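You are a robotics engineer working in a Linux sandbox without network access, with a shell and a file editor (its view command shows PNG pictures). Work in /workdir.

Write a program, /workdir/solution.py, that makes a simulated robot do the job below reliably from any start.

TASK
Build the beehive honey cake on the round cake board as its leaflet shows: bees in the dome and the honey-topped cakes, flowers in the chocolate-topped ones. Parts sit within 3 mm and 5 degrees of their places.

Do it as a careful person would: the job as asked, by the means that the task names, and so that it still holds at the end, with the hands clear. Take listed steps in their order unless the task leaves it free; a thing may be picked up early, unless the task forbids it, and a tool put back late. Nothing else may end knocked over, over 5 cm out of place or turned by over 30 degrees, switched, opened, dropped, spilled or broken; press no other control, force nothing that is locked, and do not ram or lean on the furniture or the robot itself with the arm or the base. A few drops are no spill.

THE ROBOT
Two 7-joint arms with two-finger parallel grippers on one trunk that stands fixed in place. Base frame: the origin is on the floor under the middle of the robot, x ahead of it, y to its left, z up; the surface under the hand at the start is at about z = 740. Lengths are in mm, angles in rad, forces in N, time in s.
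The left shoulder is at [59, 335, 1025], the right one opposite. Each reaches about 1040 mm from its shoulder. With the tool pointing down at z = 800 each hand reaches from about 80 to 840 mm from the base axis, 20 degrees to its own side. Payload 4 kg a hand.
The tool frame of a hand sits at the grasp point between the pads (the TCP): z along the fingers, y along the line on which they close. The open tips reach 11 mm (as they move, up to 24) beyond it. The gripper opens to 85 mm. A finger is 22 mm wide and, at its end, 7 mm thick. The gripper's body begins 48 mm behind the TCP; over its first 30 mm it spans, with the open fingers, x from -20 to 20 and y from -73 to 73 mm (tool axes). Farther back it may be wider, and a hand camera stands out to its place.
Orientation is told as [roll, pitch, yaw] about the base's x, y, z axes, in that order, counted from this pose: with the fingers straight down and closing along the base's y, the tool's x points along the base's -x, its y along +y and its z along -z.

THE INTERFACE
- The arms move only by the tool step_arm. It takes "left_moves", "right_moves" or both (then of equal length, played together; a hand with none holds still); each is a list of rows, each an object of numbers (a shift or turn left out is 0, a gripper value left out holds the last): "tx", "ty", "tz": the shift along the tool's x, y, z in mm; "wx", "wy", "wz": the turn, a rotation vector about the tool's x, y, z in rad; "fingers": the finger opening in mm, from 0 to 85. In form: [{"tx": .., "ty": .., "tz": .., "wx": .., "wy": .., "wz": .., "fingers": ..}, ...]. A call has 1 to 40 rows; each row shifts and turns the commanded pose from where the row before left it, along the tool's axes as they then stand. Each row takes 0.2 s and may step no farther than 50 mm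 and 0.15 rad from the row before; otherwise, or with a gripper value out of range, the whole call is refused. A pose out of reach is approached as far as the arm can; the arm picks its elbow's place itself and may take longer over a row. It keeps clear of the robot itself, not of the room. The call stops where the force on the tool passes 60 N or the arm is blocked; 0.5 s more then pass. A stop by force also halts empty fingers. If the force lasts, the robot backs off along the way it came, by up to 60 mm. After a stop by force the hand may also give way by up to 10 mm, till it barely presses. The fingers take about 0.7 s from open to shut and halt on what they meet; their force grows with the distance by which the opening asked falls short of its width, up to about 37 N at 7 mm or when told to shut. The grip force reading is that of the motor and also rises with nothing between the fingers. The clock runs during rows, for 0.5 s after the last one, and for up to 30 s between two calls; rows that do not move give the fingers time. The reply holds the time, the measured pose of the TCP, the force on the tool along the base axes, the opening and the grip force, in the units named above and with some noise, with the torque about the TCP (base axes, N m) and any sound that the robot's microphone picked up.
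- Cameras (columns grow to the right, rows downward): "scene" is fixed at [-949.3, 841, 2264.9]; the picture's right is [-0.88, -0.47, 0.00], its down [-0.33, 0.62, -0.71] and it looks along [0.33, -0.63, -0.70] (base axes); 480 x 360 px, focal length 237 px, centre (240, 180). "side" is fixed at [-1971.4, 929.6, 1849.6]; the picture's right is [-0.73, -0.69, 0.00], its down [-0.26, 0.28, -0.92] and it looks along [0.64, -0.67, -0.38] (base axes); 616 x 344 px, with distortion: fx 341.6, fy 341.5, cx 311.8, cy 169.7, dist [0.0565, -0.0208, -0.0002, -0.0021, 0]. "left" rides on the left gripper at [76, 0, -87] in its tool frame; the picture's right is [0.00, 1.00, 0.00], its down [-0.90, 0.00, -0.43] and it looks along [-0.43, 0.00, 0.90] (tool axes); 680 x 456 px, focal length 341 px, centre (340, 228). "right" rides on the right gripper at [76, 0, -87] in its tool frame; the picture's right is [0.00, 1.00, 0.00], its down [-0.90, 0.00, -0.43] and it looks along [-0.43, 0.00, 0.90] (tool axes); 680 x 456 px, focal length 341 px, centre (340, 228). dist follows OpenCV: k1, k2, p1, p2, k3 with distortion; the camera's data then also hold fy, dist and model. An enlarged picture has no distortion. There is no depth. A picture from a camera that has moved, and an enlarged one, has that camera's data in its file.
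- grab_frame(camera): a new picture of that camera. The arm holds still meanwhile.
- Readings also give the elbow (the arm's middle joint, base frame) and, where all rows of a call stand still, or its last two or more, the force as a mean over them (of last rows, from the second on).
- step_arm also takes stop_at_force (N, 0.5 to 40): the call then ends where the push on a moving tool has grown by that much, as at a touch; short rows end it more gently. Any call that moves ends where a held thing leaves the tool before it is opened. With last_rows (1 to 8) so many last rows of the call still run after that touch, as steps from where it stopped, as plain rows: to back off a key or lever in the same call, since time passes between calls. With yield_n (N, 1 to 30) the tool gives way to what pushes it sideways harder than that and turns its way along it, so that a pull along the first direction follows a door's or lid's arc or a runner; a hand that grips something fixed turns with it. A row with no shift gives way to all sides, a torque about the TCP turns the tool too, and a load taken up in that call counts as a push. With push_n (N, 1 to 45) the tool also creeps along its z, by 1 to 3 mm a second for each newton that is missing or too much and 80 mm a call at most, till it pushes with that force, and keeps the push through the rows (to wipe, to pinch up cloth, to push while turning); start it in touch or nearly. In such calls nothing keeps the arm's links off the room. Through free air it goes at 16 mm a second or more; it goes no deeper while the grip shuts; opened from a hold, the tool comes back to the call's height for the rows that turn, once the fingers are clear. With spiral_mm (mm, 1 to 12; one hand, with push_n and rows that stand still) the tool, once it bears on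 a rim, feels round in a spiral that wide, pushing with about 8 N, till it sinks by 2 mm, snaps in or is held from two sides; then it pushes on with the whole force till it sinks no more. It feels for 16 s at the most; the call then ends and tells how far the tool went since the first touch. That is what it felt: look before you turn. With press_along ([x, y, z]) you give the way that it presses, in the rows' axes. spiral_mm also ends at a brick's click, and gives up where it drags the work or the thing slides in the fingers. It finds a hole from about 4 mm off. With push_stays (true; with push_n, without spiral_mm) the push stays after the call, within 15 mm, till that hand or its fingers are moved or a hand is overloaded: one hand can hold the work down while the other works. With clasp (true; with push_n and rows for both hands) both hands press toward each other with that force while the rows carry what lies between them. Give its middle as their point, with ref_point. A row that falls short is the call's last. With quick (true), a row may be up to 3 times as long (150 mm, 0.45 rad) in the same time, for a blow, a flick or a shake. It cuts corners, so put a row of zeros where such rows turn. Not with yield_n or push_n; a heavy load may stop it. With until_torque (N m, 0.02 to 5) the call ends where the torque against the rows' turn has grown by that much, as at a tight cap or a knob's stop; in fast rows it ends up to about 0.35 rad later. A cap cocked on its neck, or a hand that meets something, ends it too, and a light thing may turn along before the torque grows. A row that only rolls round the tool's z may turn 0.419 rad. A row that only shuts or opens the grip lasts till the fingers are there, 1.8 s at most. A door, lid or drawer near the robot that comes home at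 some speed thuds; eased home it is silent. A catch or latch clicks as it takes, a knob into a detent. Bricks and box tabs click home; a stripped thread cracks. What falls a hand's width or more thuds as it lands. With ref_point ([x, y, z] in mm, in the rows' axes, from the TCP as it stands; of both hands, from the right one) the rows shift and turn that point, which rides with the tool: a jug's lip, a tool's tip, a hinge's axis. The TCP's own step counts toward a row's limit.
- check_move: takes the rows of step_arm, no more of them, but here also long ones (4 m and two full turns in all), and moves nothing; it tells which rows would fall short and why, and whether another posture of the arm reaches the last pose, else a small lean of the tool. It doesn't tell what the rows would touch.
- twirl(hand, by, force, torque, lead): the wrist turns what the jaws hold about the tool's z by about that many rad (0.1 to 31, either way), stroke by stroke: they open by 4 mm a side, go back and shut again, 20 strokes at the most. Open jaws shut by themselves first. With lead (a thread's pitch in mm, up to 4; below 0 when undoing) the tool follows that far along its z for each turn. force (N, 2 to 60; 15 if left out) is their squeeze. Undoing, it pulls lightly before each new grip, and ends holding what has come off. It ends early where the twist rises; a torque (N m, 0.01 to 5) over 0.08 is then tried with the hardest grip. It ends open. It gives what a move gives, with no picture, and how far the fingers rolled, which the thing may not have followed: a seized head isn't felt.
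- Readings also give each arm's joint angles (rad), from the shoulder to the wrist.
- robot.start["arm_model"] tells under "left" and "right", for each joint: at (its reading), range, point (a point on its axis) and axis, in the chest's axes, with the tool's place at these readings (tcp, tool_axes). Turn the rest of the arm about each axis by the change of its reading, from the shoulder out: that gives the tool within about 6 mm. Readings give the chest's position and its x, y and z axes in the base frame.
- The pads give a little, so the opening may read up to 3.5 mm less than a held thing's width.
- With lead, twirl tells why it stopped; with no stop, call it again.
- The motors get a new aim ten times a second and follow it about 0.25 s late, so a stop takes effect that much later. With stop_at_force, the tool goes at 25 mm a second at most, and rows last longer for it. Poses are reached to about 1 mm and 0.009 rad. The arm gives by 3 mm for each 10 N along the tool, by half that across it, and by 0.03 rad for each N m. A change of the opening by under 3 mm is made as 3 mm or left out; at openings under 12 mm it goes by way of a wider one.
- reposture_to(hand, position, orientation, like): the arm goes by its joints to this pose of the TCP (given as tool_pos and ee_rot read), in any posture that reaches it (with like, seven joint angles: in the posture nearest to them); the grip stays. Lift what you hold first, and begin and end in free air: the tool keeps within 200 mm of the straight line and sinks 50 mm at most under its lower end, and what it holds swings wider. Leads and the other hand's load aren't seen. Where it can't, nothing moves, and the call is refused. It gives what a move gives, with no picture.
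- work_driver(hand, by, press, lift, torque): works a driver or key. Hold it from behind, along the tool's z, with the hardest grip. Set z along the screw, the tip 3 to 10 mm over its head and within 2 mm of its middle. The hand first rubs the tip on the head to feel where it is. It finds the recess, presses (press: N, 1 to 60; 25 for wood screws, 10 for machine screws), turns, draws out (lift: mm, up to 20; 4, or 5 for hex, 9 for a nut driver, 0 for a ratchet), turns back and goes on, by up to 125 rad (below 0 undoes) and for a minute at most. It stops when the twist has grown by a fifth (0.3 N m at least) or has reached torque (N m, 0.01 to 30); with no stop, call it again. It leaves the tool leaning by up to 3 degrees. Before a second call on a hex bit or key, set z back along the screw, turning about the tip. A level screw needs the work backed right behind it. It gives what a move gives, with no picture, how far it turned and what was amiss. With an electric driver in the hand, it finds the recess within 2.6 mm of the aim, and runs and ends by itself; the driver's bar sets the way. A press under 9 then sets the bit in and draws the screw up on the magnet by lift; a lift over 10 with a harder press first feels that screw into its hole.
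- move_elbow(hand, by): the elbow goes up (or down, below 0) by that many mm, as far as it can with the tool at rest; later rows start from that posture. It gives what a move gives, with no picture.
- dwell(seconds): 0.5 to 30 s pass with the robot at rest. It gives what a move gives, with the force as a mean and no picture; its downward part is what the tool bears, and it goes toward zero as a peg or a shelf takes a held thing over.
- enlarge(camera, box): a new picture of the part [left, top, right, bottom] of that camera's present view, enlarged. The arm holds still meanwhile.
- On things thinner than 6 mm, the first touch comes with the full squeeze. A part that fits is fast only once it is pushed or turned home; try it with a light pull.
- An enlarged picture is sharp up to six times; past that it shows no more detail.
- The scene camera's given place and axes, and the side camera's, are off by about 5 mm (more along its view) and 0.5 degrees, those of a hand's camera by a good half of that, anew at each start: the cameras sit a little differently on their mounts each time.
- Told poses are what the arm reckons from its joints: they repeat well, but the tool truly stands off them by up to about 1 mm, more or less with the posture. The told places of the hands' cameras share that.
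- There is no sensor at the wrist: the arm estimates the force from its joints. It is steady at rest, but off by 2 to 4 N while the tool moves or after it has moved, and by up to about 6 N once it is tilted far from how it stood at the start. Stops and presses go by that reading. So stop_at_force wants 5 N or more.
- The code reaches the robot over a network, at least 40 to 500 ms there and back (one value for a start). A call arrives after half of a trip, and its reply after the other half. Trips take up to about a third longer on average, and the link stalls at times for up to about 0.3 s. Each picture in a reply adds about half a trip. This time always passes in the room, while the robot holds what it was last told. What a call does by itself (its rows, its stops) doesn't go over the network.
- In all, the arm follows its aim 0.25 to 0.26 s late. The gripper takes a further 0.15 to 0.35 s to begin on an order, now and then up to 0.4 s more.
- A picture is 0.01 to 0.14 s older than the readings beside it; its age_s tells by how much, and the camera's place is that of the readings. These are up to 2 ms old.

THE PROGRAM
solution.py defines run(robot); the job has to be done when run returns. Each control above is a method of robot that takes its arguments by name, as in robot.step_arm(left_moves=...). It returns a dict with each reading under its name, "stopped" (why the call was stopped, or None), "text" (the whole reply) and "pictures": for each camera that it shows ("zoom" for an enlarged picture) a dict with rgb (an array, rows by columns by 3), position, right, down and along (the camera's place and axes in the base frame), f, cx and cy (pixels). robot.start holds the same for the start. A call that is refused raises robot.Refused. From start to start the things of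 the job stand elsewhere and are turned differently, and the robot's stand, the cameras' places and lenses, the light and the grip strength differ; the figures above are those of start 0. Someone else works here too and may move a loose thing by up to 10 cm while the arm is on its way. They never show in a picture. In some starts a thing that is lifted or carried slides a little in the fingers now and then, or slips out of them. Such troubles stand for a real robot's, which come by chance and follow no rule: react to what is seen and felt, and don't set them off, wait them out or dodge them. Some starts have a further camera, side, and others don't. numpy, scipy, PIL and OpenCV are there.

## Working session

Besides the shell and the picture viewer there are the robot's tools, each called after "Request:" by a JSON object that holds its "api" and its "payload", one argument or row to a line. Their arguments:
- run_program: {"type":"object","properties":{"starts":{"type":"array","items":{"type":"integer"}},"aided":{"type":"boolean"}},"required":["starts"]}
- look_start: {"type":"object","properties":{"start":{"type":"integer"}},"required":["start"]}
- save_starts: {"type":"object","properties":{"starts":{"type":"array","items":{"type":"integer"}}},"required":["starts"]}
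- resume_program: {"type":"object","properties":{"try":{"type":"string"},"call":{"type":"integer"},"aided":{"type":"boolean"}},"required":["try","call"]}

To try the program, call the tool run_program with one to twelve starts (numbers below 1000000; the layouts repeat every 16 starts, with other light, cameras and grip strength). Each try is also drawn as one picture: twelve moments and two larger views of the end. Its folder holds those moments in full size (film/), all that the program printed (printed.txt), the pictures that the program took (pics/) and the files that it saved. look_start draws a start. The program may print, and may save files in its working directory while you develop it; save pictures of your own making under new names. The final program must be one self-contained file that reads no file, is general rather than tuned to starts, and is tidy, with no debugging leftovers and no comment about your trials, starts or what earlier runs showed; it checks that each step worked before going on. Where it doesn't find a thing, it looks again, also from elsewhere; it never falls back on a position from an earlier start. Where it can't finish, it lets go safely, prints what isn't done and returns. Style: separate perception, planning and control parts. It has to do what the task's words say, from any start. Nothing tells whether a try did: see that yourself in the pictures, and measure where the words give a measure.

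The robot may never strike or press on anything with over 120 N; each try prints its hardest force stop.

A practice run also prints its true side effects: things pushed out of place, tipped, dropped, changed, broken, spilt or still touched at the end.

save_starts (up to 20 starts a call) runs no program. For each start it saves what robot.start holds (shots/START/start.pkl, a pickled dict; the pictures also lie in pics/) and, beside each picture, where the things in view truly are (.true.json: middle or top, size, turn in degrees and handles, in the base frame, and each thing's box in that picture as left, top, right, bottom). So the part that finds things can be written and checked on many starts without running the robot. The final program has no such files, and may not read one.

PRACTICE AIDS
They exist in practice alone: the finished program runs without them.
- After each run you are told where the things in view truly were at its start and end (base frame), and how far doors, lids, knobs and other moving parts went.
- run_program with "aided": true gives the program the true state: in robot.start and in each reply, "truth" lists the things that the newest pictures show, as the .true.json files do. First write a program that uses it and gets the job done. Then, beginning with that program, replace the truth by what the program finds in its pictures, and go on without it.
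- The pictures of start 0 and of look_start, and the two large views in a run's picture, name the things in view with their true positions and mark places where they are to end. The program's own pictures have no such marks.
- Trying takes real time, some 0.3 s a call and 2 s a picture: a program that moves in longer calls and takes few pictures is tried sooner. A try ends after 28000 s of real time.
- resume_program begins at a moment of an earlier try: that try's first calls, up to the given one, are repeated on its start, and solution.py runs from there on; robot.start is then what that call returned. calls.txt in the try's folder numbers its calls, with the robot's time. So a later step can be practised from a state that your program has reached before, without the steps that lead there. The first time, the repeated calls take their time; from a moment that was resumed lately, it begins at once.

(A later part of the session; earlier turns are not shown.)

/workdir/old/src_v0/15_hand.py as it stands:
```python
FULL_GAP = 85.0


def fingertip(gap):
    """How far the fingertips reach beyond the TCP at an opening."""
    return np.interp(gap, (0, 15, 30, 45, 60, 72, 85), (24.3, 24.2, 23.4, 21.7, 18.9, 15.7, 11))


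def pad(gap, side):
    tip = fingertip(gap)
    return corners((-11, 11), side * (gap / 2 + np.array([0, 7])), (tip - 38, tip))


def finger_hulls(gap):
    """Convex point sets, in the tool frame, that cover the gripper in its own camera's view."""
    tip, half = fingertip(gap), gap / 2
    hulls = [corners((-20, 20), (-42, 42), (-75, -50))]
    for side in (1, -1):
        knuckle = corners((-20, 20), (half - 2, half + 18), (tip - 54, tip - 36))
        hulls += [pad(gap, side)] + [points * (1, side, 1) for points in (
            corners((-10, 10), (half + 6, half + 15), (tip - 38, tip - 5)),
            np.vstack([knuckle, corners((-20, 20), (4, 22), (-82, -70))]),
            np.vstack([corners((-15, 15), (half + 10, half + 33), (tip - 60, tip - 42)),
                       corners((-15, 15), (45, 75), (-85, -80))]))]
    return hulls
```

```bash
cd /workdir && ls && wc -l src/*.py && cat src/00_geometry.py src/10_kit.py
```

```text
bak
build.py
dev
old
pics
runs
shots
solution.py
src
start0
tools_overview.py
view
  110 src/00_geometry.py
  290 src/10_kit.py
   62 src/15_hand.py
  264 src/20_vision.py
  176 src/25_detect.py
  104 src/27_track.py
   66 src/30_arm_model.py
  144 src/32_world.py
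  204 src/34_steps.py
  139 src/40_control.py
  154 src/44_hands.py
  246 src/50_job.py
 1959 total
"""Builds the beehive honey cake on its board, in the order of the leaflet.

The file has six parts: geometry, the kit, perception, planning, control and the job.
Lengths are in mm, angles in rad, forces in N; poses are 4 x 4 matrices in the base frame.
"""
import copy
import itertools
from collections import namedtuple
from contextlib import suppress
from dataclasses import dataclass, replace

import cv2
import numpy as np
from scipy.linalg import block_diag
from scipy.spatial import ConvexHull, cKDTree
from scipy.spatial.transform import Rotation

# ======================================================================================
# Geometry
# ======================================================================================

X, Y, Z = np.eye(3)
TAU = 2 * np.pi
DEGREE = TAU / 360
norm = np.linalg.norm
inv = np.linalg.inv


def unit(vectors):
    vectors = np.asarray(vectors, float)
    return vectors / np.maximum(norm(vectors, axis=-1, keepdims=True), 1e-12)


def spin(vector):
    """Rotation matrix of a rotation vector."""
    return cv2.Rodrigues(np.asarray(vector, float))[0]


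def spin_vector(rotation):
    return Rotation.from_matrix(rotation[:3, :3]).as_rotvec()


def frame(position=(0, 0, 0), rotation=np.eye(3)):
    pose = np.eye(4)
    pose[:3, :3], pose[:3, 3] = rotation, position
    return pose


def level(position, yaw=0.0):
    return frame(position, spin(yaw * Z))


def shifted(pose, shift):
    return frame(pose[:3, 3] + shift, pose[:3, :3])


def apply(pose, points):
    return np.asarray(points, float) @ pose[:3, :3].T + pose[:3, 3]


def wrap(angle, period=TAU):
    return (angle + period / 2) % period - period / 2


def heading(angles):
    """Level unit vectors at these angles from the x axis."""
    angles = np.asarray(angles, float)
    return np.stack([np.cos(angles), np.sin(angles), np.zeros_like(angles)], -1)


def around(count):
    return np.arange(count) * TAU / count


def swing(source, target):
    """Rotation vector of the shortest turn from one direction to another."""
    axis = np.cross(source, target)
    return unit(axis) * np.arctan2(norm(axis), source @ target)


def tilt_of(pose):
    return np.arccos(np.clip(pose[2, 2], -1, 1))


def yaw_of(pose):
    """The part of a pose's rotation that is a turn about z."""
    return np.arctan2(pose[1, 0] - pose[0, 1], pose[0, 0] + pose[1, 1])


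def flat_distance(a, b):
    return norm(np.asarray(a)[..., :2] - np.asarray(b)[..., :2], axis=-1)


def corners(xs, ys, zs):
    return np.array(list(itertools.product(xs, ys, zs)), float)


def glide(start, end, stride, turns=0, via=None):
    """Poses from start to end in steps no longer than the stride, optionally by way of a point.
    The z axis swings the short way; the twist about it gets that many extra turns."""
    lean = swing(start[:3, 2], end[:3, 2])
    twist = yaw_of((spin(lean) @ start[:3, :3]).T @ end[:3, :3]) + turns * TAU
    points = np.array([start[:3, 3], start[:3, 3] if via is None else via, end[:3, 3]])
    run = np.r_[0, np.cumsum(norm(np.diff(points, axis=0), axis=1) + 1e-6)]
    count = int(max(run[-1] / stride, np.hypot(norm(lean), twist) / 0.14)) + 1
    return [frame([np.interp(share * run[-1], run, values) for values in points.T],
                  spin(share * lean) @ start[:3, :3] @ spin(share * twist * Z))
            for share in np.arange(1, count + 1) / count]


# ======================================================================================
# The kit: shapes of the parts, the board, the rack and the hand
# ======================================================================================

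TABLE = 740.0
BOARD_HEIGHT, POCKET_CIRCLE, POCKET_DEPTH = 26, 91, 6
RACK_HEIGHT, RACK_HOLES = 24, np.outer(np.arange(-3, 4), 45 * X)

# Tones of a picture in which outlines are sought; ANY stands for a step of any colour.
BRIGHT, ORANGE, PURPLE, WARM, ANY = range(5)

Outline = namedtuple("Outline", "points tangents falling tones")


class Piece:
    """A convex, one-coloured piece of a shape. Its tone is above (sign 1) or below
    (sign -1) that of what surrounds it. A flat piece faces up. Pieces that blend show no
    outline against one another."""

    def __init__(self, vertices, tone=None, sign=1, samples=40, blends=False):
        self.vertices, self.tone, self.sign, self.samples = vertices, tone, sign, samples
        self.centre, self.blends = vertices.mean(0), blends
        self.flat = np.ptp(vertices[:, 2]) < 1e-6
        if not self.flat:
            self.faces = np.unique(ConvexHull(vertices).equations.round(4), axis=0)

    def outline(self, eye):
        along = unit(self.centre - eye)
        across = unit(np.cross(along, np.eye(3)[np.argmin(abs(along))]))
        rays = self.vertices - eye
        image = rays @ np.c_[across, np.cross(along, across)] / (rays @ along)[:, None]
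        hull = cv2.convexHull(np.float32(1000 * image), returnPoints=False).ravel()
        loop = np.r_[hull, hull[0]]
        run = np.r_[0, np.cumsum(norm(np.diff(image[loop], axis=0), axis=1))]
        at = np.interp((np.arange(self.samples) + 0.5) / self.samples * run[-1],
                       run, np.arange(len(loop)))
        first, second = (self.vertices[loop[at.astype(int) + i]] for i in (0, 1))
        points = first + (at % 1)[:, None] * (second - first)
        return Outline(points, unit(second - first), self.sign * unit(points - self.centre),
                       np.full(self.samples, self.tone))

    def hides(self, points, eye):
        """Which of the points have this piece between them and the eye."""
        start = points @ self.faces[:, :3].T + self.faces[:, 3] + 0.15
        slope = self.faces[:, :3] @ eye + self.faces[:, 3] + 0.15 - start
        crossing = -start / np.where(slope == 0, 1e-9, slope)
        enter = np.where(slope < 0, crossing, 0).max(1)
        leave = np.where(slope >= 0, crossing, 1).min(1)
        return np.maximum(enter, 0) < np.minimum(leave, 1)


class Shape:
    WAYS = unit(np.vstack([Z, -Z, *(heading(around(24)) + rise * Z
                                    for rise in (-1.7, -0.6, 0, 0.6, 1.7))]))

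    def __init__(self, *pieces):
        self.pieces = pieces
        self.cloud = cloud = np.vstack([piece.vertices for piece in pieces])
        self.reach = norm(cloud, axis=1).max()
        self.extents = (self.WAYS @ cloud.T).max(1)
        self.hull = Piece(cloud[np.unique(np.argmax(self.WAYS @ cloud.T, axis=1))])
        self.pinch, self.squash = np.eye(4), 0.0

    def pinched(self, tool, squash):
        """The shape as a hand at that pose in its frame narrows it, by about that share."""
        shape = copy.copy(self)
        shape.pinch, shape.squash = tool, squash
        return shape

    def pressed(self, pose, squash):
        """The pose with the narrowing worked into it."""
        return pose @ self.pinch @ np.diag([1, 1 - squash, 1, 1]) @ inv(self.pinch)

    def distance(self, pose, points):
        """How far points lie outside the shape's hull."""
        return (apply(inv(pose), points) @ self.WAYS.T - self.extents).max(-1)

    def outline(self, pose, eye):
        """The outlines seen from the eye, in the base frame."""
        eye = apply(inv(pose), eye)
        drawn = [piece for piece in self.pieces if piece.tone is not None]
        points, tangents, falling, tones = map(
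            np.concatenate, zip(*(piece.outline(eye) for piece in drawn)))
        counts = [piece.samples for piece in drawn]
        owners = np.repeat([-1 if piece.flat else self.pieces.index(piece) for piece in drawn],
                           counts)
        seen = np.repeat([not piece.flat or unit(eye - piece.centre)[2] > 0.3
                          for piece in drawn], counts)
        beyond = points + np.repeat([[piece.blends] for piece in drawn], counts, 0) * (points - eye)
        for index, piece in enumerate(self.pieces):
            others = seen & (owners >= 0) & (owners != index)
            if not piece.flat and others.any():
                seen[others] = ~piece.hides((beyond if piece.blends else points)[others], eye)
        turn = pose[:3, :3].T
        return Outline(apply(pose, points[seen]), tangents[seen] @ turn, falling[seen] @ turn,
                       tones[seen])


def lathe(*profile, sides=72):
    """Vertices of a solid of revolution from its (radius, z) profile."""
    return np.vstack([radius * heading(around(sides)) + z * Z for radius, z in profile])


def hexagon(*profile):
    """Vertices of a six-sided solid with flats facing x, from its (apothem, z) profile."""
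    return np.vstack([apothem / np.cos(TAU / 12) * heading(around(6) + TAU / 12) + z * Z
                      for apothem, z in profile])


def ellipsoid(radius, half_length, start=-1.0, end=1.0):
    """Vertices of the slice of an ellipsoid round z between two shares of its half length."""
    low, high = np.arcsin([start, end])
    latitudes = np.linspace(low, high, 2 + int((high - low) / 0.35))
    return lathe(*zip(radius * np.cos(latitudes), half_length * np.sin(latitudes)), sides=18)


def rests(height, yaws=(0.0,), lie=np.eye(3)):
    """Poses in which a thing rests on a surface, with its origin at that height."""
    return [frame(height * Z, spin(yaw * Z) @ lie) for yaw in yaws]


@dataclass(eq=False)
class Kind:
    """A sort of thing. Cakes have their origin under their middle, toppers in their head,
    the board and the rack in the middle of their top."""
    name: str
    shape: Shape
    radius: float
    height: float            # of the top over the origin
    cue: Piece               # its rough outline from above, as it rests on a surface
    rests: list
    count: int = 1
    folds: int = 0           # its symmetry about z; 0 if it is round
    bore: float = 0.0        # radius of a ring's hole
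    tip: float = 0.0         # depth of a topper's point under the origin
    seat: float = 0.0        # height of a topper's origin over the mouth of its hole
    waist: float = 0.0       # height at which a cake is gripped
    bite: float = 5.5        # how far the pads reach below the point that they grip

    @property
    def middle(self):
        return (0 if self.tip else self.height / 2) * Z

    @property
    def yaws(self):
        """The turns about z that leave it looking the same."""
        return around(self.folds or 24)


def layer(name, radius, bore=0.0, folds=0, waist=8.0):
    pieces = [Piece(lathe((radius - 1.05, 14.35), (radius - 2.4, 16)), BRIGHT, samples=60),
              Piece(lathe((radius - 1, 0), (radius, 2), (radius, 12.5), sides=24))]
    if bore:
        pieces.append(Piece(lathe((bore - 0.12, 15.8)), BRIGHT, -1, 60))
    return Kind(name, Shape(*pieces), radius, 16, Piece(lathe((radius - 1, 15)), BRIGHT, 1, 120),
                rests(0), folds=folds, bore=bore, waist=waist)


def dome():
    arc = np.linspace(0, 1.32, 9)
    skin = lathe((19.3, 0), (20, 2), *zip(20 * np.cos(arc), 8 + 14.15 * np.sin(arc)), sides=48)
    shape = Shape(Piece(skin, ORANGE, samples=60), Piece(lathe((4.15, 21.7)), BRIGHT, -1, 16),
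                  Piece(lathe((2.73, 20.1)), BRIGHT, -1, 16))
    return Kind("dome", shape, 20, 22, Piece(lathe((20.5, 10)), ORANGE, 1, 60), rests(0),
                waist=5.5, bite=3.5)


def comb(name, tone):
    shape = Shape(Piece(hexagon((21.66, 29), (21.66, 30.65), (20.35, 32)), tone, samples=72),
                  Piece(hexagon((21.6, 0), (21.6, 28))),
                  Piece(hexagon((3.95, 31.8)), BRIGHT, -1, 18))
    return Kind(name, shape, 22, 32, Piece(lathe((23, 30)), tone, 1, 60),
                rests(0, around(36)[:6]), count=3, folds=6, waist=19, bite=10)


def stick(top, tip):
    return Piece(lathe((2, top), (2, 1.5 - tip), (0.8, -tip), sides=16), ANY, samples=44)


def bee():
    lengthwise = spin(TAU / 4 * Y).T
    borders = np.array([-11.45, -9.3, -7.6, -2.93, -0.4, 2.26, 4.7, 8.83, 11.45]) / 11.45
    pieces = [Piece(ellipsoid(6.92, 11.45, start, end) @ lengthwise,
                    *((BRIGHT, -1) if i % 2 else (ORANGE, 1)), samples=20)
              for i, (start, end) in enumerate(zip(borders, borders[1:]))]
    wing = apply(frame((-1.75, 3.65, 8.1), spin(-0.254 * Z) @ spin(0.27 * Y) @ spin(0.574 * X)),
                 ellipsoid(1, 1) * (6.12, 3.33, 0.7))
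    pieces += [Piece(wing * (1, side, 1), ANY, samples=28) for side in (1, -1)]
    lying = [pose for side in (1, -1) for pose in rests(7, around(16), spin(side * TAU / 4 * X))]
    return Kind("sugar bee", Shape(*pieces, stick(-6, 23.8)), 11.5, 10.5,
                Piece(lathe((8.5, 8)), ORANGE), lying + rests(24, around(12)),
                count=4, folds=1, tip=24, seat=6)


def flower():
    petal = apply(frame(6.82 * X, spin(-0.2 * Y)), ellipsoid(1, 1) * (5.12, 4.54, 2.44))
    pieces = [Piece(petal @ spin(yaw * Z), ANY, samples=26, blends=True) for yaw in around(5)]
    pieces += [Piece(ellipsoid(3.52, 2.35) + 1.93 * Z, ORANGE, samples=20),
               Piece(lathe((7.7, -1.5), (7.7, -8.66), (5, -10.5), sides=24), ANY, samples=36)]
    lying = [pose for roll in (0, TAU / 10)
             for pose in rests(10, around(16), spin(72 * DEGREE * Y) @ spin(roll * Z))]
    return Kind("sugar flower", Shape(*pieces, stick(-10, 27.7)), 11.2, 4,
                Piece(lathe((10, 27.5)), PURPLE), rests(27.7, around(20)[:4]) + lying,
                count=3, folds=5, tip=27.7, seat=10.5, bite=6.5)


def board():
    rim = lathe((125.1, -BOARD_HEIGHT), (126.1, -24), (126.1, -1), (125.1, 0), sides=120)
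    shape = Shape(Piece(rim, WARM, samples=90), Piece(lathe((60.2, -0.6)), BRIGHT, -1, 72),
                  *(Piece(hexagon((23.3, -1.2)) + POCKET_CIRCLE * way, BRIGHT, -1, 36)
                    for way in heading(around(6))))
    return Kind("board", shape, 126, 0, Piece(lathe((128, 20)), WARM, 1, 160),
                rests(BOARD_HEIGHT, np.arange(-120, -60, 3) * DEGREE), folds=6)


def rack():
    sides = (-155, 155), (-19, 19)
    shape = Shape(Piece(corners(*sides, (0,)), ORANGE, samples=90),
                  Piece(corners(*sides, (-RACK_HEIGHT, 0))),
                  *(Piece(lathe((2.4, 0), sides=16) + hole, BRIGHT, -1, 12) for hole in RACK_HOLES))
    return Kind("rack", shape, 155, 0, Piece(corners(*sides, (RACK_HEIGHT,)), ORANGE, 1, 160),
                rests(RACK_HEIGHT, np.arange(-4, 5) * DEGREE), folds=2)


DOORWAY = layer("doorway layer", 58, 30, folds=1, waist=12.6)
LAYERS = [DOORWAY, layer("widest plain layer", 55, 27), layer("wide layer", 50, 23),
          layer("medium layer", 44, 19), layer("narrow layer", 37, 14), layer("solid layer", 29)]
HONEY, CHOCOLATE = comb("honey-topped cake", ORANGE), comb("chocolate-topped cake", PURPLE)
DOME, BEE, FLOWER, BOARD, RACK = dome(), bee(), flower(), board(), rack()
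KINDS = [BOARD, RACK, *LAYERS, HONEY, CHOCOLATE, DOME, BEE, FLOWER]


@dataclass(eq=False)
class Thing:
    kind: Kind
    pose: np.ndarray
    base: "Thing" = None     # what it was put on or into; None on the table
    studied: bool = False    # whether its doorway was seen since it last moved
    lost: bool = False       # whether it has to be searched for
    pinch: np.ndarray = None  # the pose, in its frame, of the hand that last held it

    @property
    def position(self):
        return self.pose[:3, 3]

    @property
    def hull(self):
        return apply(self.pose, self.kind.shape.hull.vertices)

    @property
    def top(self):
        return apply(self.pose, self.kind.height * Z)

    @property
    def floor(self):
        """The height of what it rests on."""
        return TABLE if self.base is None else self.base.top[2]

    @property
    def in_hole(self):
        """Whether it is a topper that sits in the hole of a cake."""
        return bool(self.kind.tip and self.base and tilt_of(self.pose) < 0.2
                    and norm(self.position - self.base.top - self.kind.seat * Z) < 4)


@dataclass(eq=False)
class Place:
    """Where the leaflet wants a part, in the board's frame, and the part chosen for it."""
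    kind: Kind
    point: np.ndarray
    below: "Place" = None
    part: Thing = None


def leaflet():
    """All places in the leaflet's order: the hive from the bottom up, the honey-topped cakes,
    the chocolate-topped ones, the bees and the flowers. All parts are turned like the board."""
    def atop(place, kind):
        return Place(kind, place.point + (place.kind.height + kind.seat) * Z, place)

    hive = [Place(DOORWAY, -POCKET_DEPTH * Z)]
    for kind in (*LAYERS[1:], DOME):
        hive.append(atop(hive[-1], kind))
    honeys, chocolates = ([Place(kind, POCKET_CIRCLE * heading(angle * DEGREE) - POCKET_DEPTH * Z)
                           for angle in angles]
                          for kind, angles in ((HONEY, (120, 0, 240)), (CHOCOLATE, (60, 180, 300))))
    return [*hive, *honeys, *chocolates, *(atop(cake, BEE) for cake in (hive[-1], *honeys)),
            *(atop(cake, FLOWER) for cake in chocolates)]
```

```bash
cd /workdir && cat src/15_hand.py src/20_vision.py
```

```text
FULL_GAP = 85.0
POINTING_DOWN = np.diag([-1.0, 1.0, -1.0])


def fingertip(gap):
    """How far the fingertips reach beyond the TCP at an opening."""
    return np.interp(gap, (0, 15, 30, 45, 60, 72, 85), (24.3, 24.2, 23.4, 21.7, 18.9, 15.7, 11))


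def pad_shape(gap):
    """Both pads in the tool frame, as they look, with their rounded ends."""
    end = fingertip(gap) + 0.7
    profile = [(6 + 5 * np.cos(angle), end - 5 + 5 * np.sin(angle))
               for angle in np.linspace(0, TAU / 4, 6)] + [(11, end - 37)]
    pad = np.vstack([corners((-x, x), gap / 2 + np.array([0.15, 6.75]), (z,)) for x, z in profile])
    return Shape(*(Piece(pad * (1, side, 1), ANY, samples=80) for side in (1, -1)))


def finger_hulls(gap):
    """Convex point sets, in the tool frame, that cover the gripper in its own camera's view."""
    tip, half = fingertip(gap), gap / 2
    finger = [corners((-11, 11), (half, half + 7), (tip - 38, tip + 1)),
              corners((-10, 10), (half + 6, half + 15), (tip - 38, tip - 5)),
              np.vstack([corners((-20, 20), (half - 2, half + 18), (tip - 54, tip - 36)),
                         corners((-20, 20), (4, 22), (-82, -70))]),
              np.vstack([corners((-15, 15), (half + 10, half + 33), (tip - 60, tip - 42)),
                         corners((-15, 15), (45, 75), (-85, -80))])]
    palm = corners((-20, 20), (-42, 42), (-75, -50))
    return [palm] + [points * (1, side, 1) for points in finger for side in (1, -1)]


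def both_sides(balls):
    return np.vstack([balls, np.array(balls) * (1, -1, 1, 1)])


def pad_balls(gap):
    """Balls (x, y, z, radius) in the tool frame that cover the ends of the fingers."""
    tip, half = fingertip(gap), gap / 2
    return both_sides([(x, half + 3.5, tip - 3.5, 3.5) for x in (-7.5, -2.5, 2.5, 7.5)]
                      + [(x, half + 6.5, tip - up, 7) for x in (-4, 4) for up in (12, 22, 32)])


def body_balls(gap):
    """Balls that cover the rest of the hand, its camera and the wrist."""
    tip, half = fingertip(gap), gap / 2
    links = [(x, half + out, tip - up, 14) for x in (-6, 6) for out, up in ((8, 50), (19, 56))]
    palm = [(0, 34 + half / 2, -56, 19), (0, 55, -80, 20), (0, 20, -70, 24), (57, 24, -152, 30)]
    return np.vstack([both_sides(links + palm),
                      [(83, 0, -98, 24), (52, 0, -108, 24), (-38, 0, -99, 23), (0, 0, -100, 36),
                       (0, 0, -135, 42), (0, 0, -180, 48), (0, 0, -240, 52), (0, 0, -310, 60)]])


def hand_balls(gap):
    return np.vstack([pad_balls(gap), body_balls(gap)])


def pad_bottom(tools, gaps):
    """The height of the pads' lowest corner at these tool poses."""
    x, y, z, height = np.moveaxis(tools[..., 2, :], -1, 0)
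    return height + fingertip(gaps) * z - 11 * abs(x) - (gaps / 2 + 11) * abs(y)


# ======================================================================================
# Perception
# ======================================================================================

PICTURE_SIZE = np.array([680, 456])
TONE_STEPS = np.array([14.0, 22.0, 0.045, 0.09, 14.0])   # the least step that counts as an edge

Fit = namedtuple("Fit", "pose quality seen squash", defaults=[0.0])
Matches = namedtuple("Matches", "points normals pixels weights seen")


def table_colour(rgb):
    """The colour of the grey table, which fills most of a wide picture."""
    colours = np.log(rgb[:rgb.shape[0] * 6 // 10:3, ::3].reshape(-1, 3) + 4.0)
    warmth = colours[:, 0] - colours[:, 2]
    grey = colours[abs(warmth - np.percentile(warmth, 20)) < 0.06]
    return np.exp(np.median(grey - grey[:, 1:2], axis=0) + np.median(grey[:, 1]))


def sample(image, pixels):
    pixels = np.float32(pixels)
    return cv2.remap(image, pixels[..., 0], pixels[..., 1], cv2.INTER_LINEAR,
                     borderMode=cv2.BORDER_REPLICATE)


class Camera:
    """A hand's camera: its pose on the tool, its lens and its colour cast."""

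    def __init__(self, picture, tool):
        axes = Rotation.from_matrix(np.c_[picture["right"], picture["down"], picture["along"]])
        self.mount = inv(tool) @ frame(picture["position"], axes.as_matrix())
        self.focal, self.centre = picture["f"], np.array([picture["cx"], picture["cy"]])
        grey = table_colour(picture["rgb"])
        self.cast = grey / grey[1]

    def box_around(self, tool, points, margin):
        """The part of the picture to enlarge so as to show these points and a margin (mm)."""
        local = apply(inv(tool @ self.mount), points)
        scale = self.focal / np.maximum(local[:, 2:], 1)
        low = np.clip(((local[:, :2] - margin) * scale + self.centre).min(0), 0, PICTURE_SIZE)
        high = np.clip(((local[:, :2] + margin) * scale + self.centre).max(0), 0, PICTURE_SIZE)
        half = PICTURE_SIZE / 2 * np.clip(((high - low) / PICTURE_SIZE).max(), 0.18, 1)
        middle = np.clip((low + high) / 2, half, PICTURE_SIZE - half)
        return [int(round(value)) for value in (*(middle - half), *(middle + half))]


class View:
    """A picture from a hand's camera, with its tones and the place it was taken from."""

    def __init__(self, picture, camera, tool, gap):
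        self.camera, self.tool, self.gap, self.screens = camera, tool, gap, []
        self.focal, self.centre = picture["f"], np.array([picture["cx"], picture["cy"]]) - 0.5
        self.lens = np.array([[self.focal, 0, self.centre[0]], [0, self.focal, self.centre[1]], Z])
        rgb = np.ascontiguousarray(picture["rgb"])
        if picture.get("dist") is not None:
            lens = self.lens.copy()
            lens[1, 1] = picture["fy"]
            rgb = cv2.undistort(rgb, lens, np.array(picture["dist"], float), None, self.lens)
        self.size = np.array(rgb.shape[1::-1])
        self.rgb = cv2.GaussianBlur(np.float32((rgb + 4.0) / camera.cast), (0, 0), 0.7)
        red, green, blue = cv2.split(self.rgb)
        redness, yellowness = np.log(red / green), np.log(green / blue)
        self.tones = cv2.merge([green, red - blue, np.clip(redness - yellowness, -0.25, 0.3),
                                np.clip(redness + yellowness, -0.1, 0.35)])
        self.clear = self._clear_of_gripper()
        plain = (abs(redness) + abs(yellowness) < 0.1) & (self.clear > 0)
        self.grey = np.median(green[plain][::7] if plain.any() else green)

    @property
    def pose(self):
        return self.tool @ self.camera.mount

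    @property
    def eye(self):
        return self.pose[:3, 3]

    def _clear_of_gripper(self):
        mask = np.ones(self.size[::-1], np.uint8)
        for hull in finger_hulls(self.gap):
            self.blank(mask, apply(self.tool, hull))
        return cv2.erode(mask, np.ones((7, 7), np.uint8))

    def blank(self, mask, points):
        cv2.fillConvexPoly(mask, cv2.convexHull(np.int32(self.project(points).round())), 0)

    def changed(self, **fields):
        view = copy.copy(self)
        vars(view).update(fields)
        return view

    def screened(self, subject, things):
        """This view, knowing that the other things may hide parts of the subject."""
        sight = unit(subject.position - self.eye)
        return self.changed(screens=[
            thing for thing in things if thing is not subject
            and norm(np.cross(thing.position - self.eye, sight))
            < thing.kind.shape.reach + subject.kind.shape.reach])

    def project(self, points):
        local = apply(inv(self.pose), points)
        return local[..., :2] / np.maximum(local[..., 2:], 1) * self.focal + self.centre

    def rays(self, pixels):
        flat = (np.asarray(pixels, float) - self.centre) / self.focal
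        return unit(np.concatenate([flat, np.ones_like(flat[..., :1])], -1) @ self.pose[:3, :3].T)

    def at_height(self, points, z):
        """The points moved along their lines of sight to a height."""
        rays = points - self.eye
        return self.eye + rays * (z - self.eye[2]) / rays[..., 2:]

    def pixel_size(self, points):
        return np.maximum((points - self.eye) @ self.pose[:3, 2], 1) / self.focal

    def shows(self, points):
        """Which points lie in the picture, and behind neither the gripper nor a screen."""
        pixels = self.project(points)
        inside = ((pixels > 3) & (pixels < self.size - 4)).all(-1)
        columns, rows = np.clip(pixels, 0, self.size - 1).astype(int).T
        between = abs(apply(inv(self.tool), points)[:, 1]) < self.gap / 2 - 1
        near = norm(points - self.tool[:3, 3], axis=1) < 55
        shown = inside & ((self.clear[rows, columns] > 0) | between & near)
        for thing in self.screens:
            back = inv(thing.pose)
            shown &= ~thing.kind.shape.hull.hides(apply(back, points), apply(back, self.eye))
        return shown

    def trace(self, shape, pose):
        """A shape's outline here: points, pixels, normals along which the tone falls, tones,
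        and the share of the outline that is in view."""
        points, tangents, falling, tones = shape.outline(pose, self.eye)
        pixels, ahead, beside = self.project(
            np.stack([points, points + 0.1 * tangents, points + 0.1 * falling]))
        normals = unit(ahead - pixels) @ np.array([[0, -1], [1, 0]])
        normals *= np.where(((beside - pixels) * normals).sum(1) < 0, -1, 1)[:, None]
        seen = self.shows(points)
        return points[seen], pixels[seen], normals[seen], tones[seen], np.r_[seen, 0].mean()


def match_edges(view, shape, pose, radius):
    """For each point of the outline, the edge in the picture within the radius (mm)."""
    points, pixels, normals, tones, seen = view.trace(shape, pose)
    if len(points) < 8:
        return None
    reach = max(radius / view.pixel_size(points).mean(), 1.5)
    step = max(0.5, reach / 12)
    span = max(2, round(1.2 / step))
    offsets = np.arange(-round(reach / step) - span, round(reach / step) + span + 1) * step
    lines = pixels[:, None] + offsets[:, None] * normals[:, None]
    sideways = (normals @ np.array([[0, -1], [1, 0]]))[:, None]
    toned, coloured = (sum(sample(image, lines + k * sideways) for k in (-1.3, 0, 1.3)) / 3
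                       for image in (view.tones, view.rgb))
    falls = np.dstack([toned[:, :-2 * span] - toned[:, 2 * span:],
                       norm(coloured[:, :-2 * span] - coloured[:, 2 * span:], axis=2) / 1.5])
    rows = np.arange(len(points))
    strength = falls[rows, :, tones] / TONE_STEPS[tones][:, None]
    before, middle, after = strength[:, :-2], strength[:, 1:-1], strength[:, 2:]
    offsets = offsets[span + 1:-span - 1]
    peaks = np.where((middle >= before) & (middle > after), np.maximum(middle, 0), 0)
    best = np.argmax(np.sqrt(peaks) * np.exp(-0.7 * (offsets / reach) ** 2), axis=1)
    before, middle, after = before[rows, best], middle[rows, best], after[rows, best]
    nudge = np.clip((after - before) / np.maximum(4 * middle - 2 * (before + after), 1e-6), -1, 1)
    found = pixels + (offsets[best] + nudge * step)[:, None] * normals
    return Matches(points, normals, found, np.clip(2 * peaks[rows, best] - 0.5, 0, 1), seen)


def misfit(view, points, matches):
    """How far (mm) each point lies from its matched edge."""
    apart = ((view.project(points) - matches.pixels) * matches.normals).sum(1)
    return apart * view.pixel_size(points)


def slack(shifts, turns, axes=np.eye(3)):
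    """The stiffness of a guess that may be off by so much along and about the axes."""
    turned = np.kron(np.eye(2), axes)
    return turned / np.square([*shifts, *turns]) @ turned.T


def refine(views, shape, pose, stiffness, radii=(2.5, 1.5, 1.0, 0.7, 0.7)):
    """Fits a pose to the edges in the views, tied to the guess with that stiffness.
    A pinched shape's squash is fitted too."""
    guess, squash, quality, seen = pose, shape.squash, 0.0, 0.0
    stiffness = block_diag(stiffness, 400 if squash else 1e12)
    for radius in radii:
        drawn, tool = shape.pressed(pose, squash), pose @ shape.pinch
        found = [(view, match_edges(view, shape, drawn, radius)) for view in views]
        found = [(view, matches, apply(inv(drawn), matches.points))
                 for view, matches in found if matches]
        if not found:
            return Fit(pose, 0.0, 0.0)
        for _ in range(3):
            drift = np.r_[pose[:3, 3] - guess[:3, 3], spin_vector(pose @ inv(guess)), 0]
            system, load, shares = stiffness, stiffness @ drift, []
            for view, matches, local in found:
                points = apply(drawn, local)
                errors, grain = misfit(view, points, matches), view.pixel_size(points)
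                slant = ((view.project(points) - view.centre) * matches.normals).sum(1)
                pull = np.c_[matches.normals, -slant / view.focal] @ view.pose[:3, :3].T
                rates = np.c_[pull, np.cross(points - pose[:3, 3], pull),
                              (pull @ tool[:3, 1]) * ((tool[:3, 3] - points) @ tool[:3, 1])]
                noise = 0.12 + 0.3 * grain
                trust = matches.weights / (1 + (errors / np.maximum(noise, radius / 4)) ** 2)
                weighted = rates.T * trust * 40 / len(points) / noise ** 2
                system, load = system + weighted @ rates, load + weighted @ errors
                shares.append(np.mean(matches.weights * (abs(errors) < 0.3 + 0.7 * grain)))
            change = -np.linalg.solve(system, load)
            pose = frame(pose[:3, 3] + change[:3], spin(change[3:6]) @ pose[:3, :3])
            squash = np.clip(squash + change[6], 0, 0.2)
            drawn = shape.pressed(pose, squash)
        quality, seen = np.mean(shares), max(matches.seen for _, matches, _ in found)
    return Fit(pose, quality, seen, squash)


def sweep(view, shape, poses, radius):
    """Slides each pose's outline over the picture, up to the radius (mm) each way.
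    Gives (score, pose, pixel shift) for each, the best first."""
    grain = float(view.pixel_size(poses[0][:3, 3]))
    shrink = min(1.0, grain / max(0.6, radius / 14))
    small = cv2.resize(view.tones / np.float32(TONE_STEPS[:ANY]), None, fx=shrink, fy=shrink,
                       interpolation=cv2.INTER_AREA)
    small = cv2.GaussianBlur(small, (0, 0), 0.8)
    slopes = np.stack(np.gradient(small, axis=(1, 0)), -1)
    slopes /= norm(slopes, axis=-1, keepdims=True) + 0.25
    steps = np.arange(-int(radius / grain * shrink), int(radius / grain * shrink) + 1)
    shifts = np.array(list(itertools.product(steps, steps)))
    results = []
    for pose in poses:
        _, pixels, normals, tones, seen = view.trace(shape, shape.pressed(pose, shape.squash))
        if len(pixels) < 8:
            continue
        cells = np.int32((pixels + 0.5) * shrink) + shifts[:, None]
        cells = np.clip(cells, 0, np.array(small.shape[1::-1]) - 1)
        first, second = (-(slopes[cells[..., 1], cells[..., 0], np.where(tones == ANY, tone, tones)]
                           * normals).sum(-1) for tone in (BRIGHT, ORANGE))
        agreement = np.where(tones == ANY, np.maximum(abs(first), abs(second)), first)
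        scores = agreement.mean(1) * min(1, 0.6 + seen)
        results.append((scores.max(), pose, shifts[scores.argmax()] / shrink))
    return sorted(results, key=lambda result: -result[0])


def locate(view, shape, poses, radius, stiffness, keep=2, plane=Z):
    """The best fit of a shape near one of the poses, which may be off by the radius within
    the plane that has the given normal."""
    fits = [Fit(poses[0], 0.0, 0.0)]
    for _, pose, shift in sweep(view, shape, poses, radius)[:keep]:
        ray = view.rays(view.project(pose[:3, 3]) + shift)
        origin = view.eye + ray * ((pose[:3, 3] - view.eye) @ plane) / (ray @ plane)
        fits.append(refine([view], shape, frame(origin, pose[:3, :3]), stiffness))
    return max(fits, key=lambda fit: fit.quality)


def calibrate(camera, views):
    """Corrects the camera's pose on the tool from views of its own pads. Gives the fit."""
    views = [view.changed(tool=np.eye(4), clear=np.ones_like(view.clear)) for view in views]
    pads = pad_shape(views[0].gap)
    loose = slack((5, 5, 5), (0.003,) * 3)
    rough = [refine(views, pads, locate(view, pads, [np.eye(4)], 8, loose).pose, loose,
                    radii=(4, 3, 2, 1)) for view in views]
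    fit = max((refine(views, pads, guess.pose, slack((5, 5, 5), (0.03,) * 3),
                      radii=(1.2, 0.8, 0.5, 0.4)) for guess in rough), key=lambda fit: fit.quality)
    camera.mount = inv(fit.pose) @ camera.mount
    return fit
```

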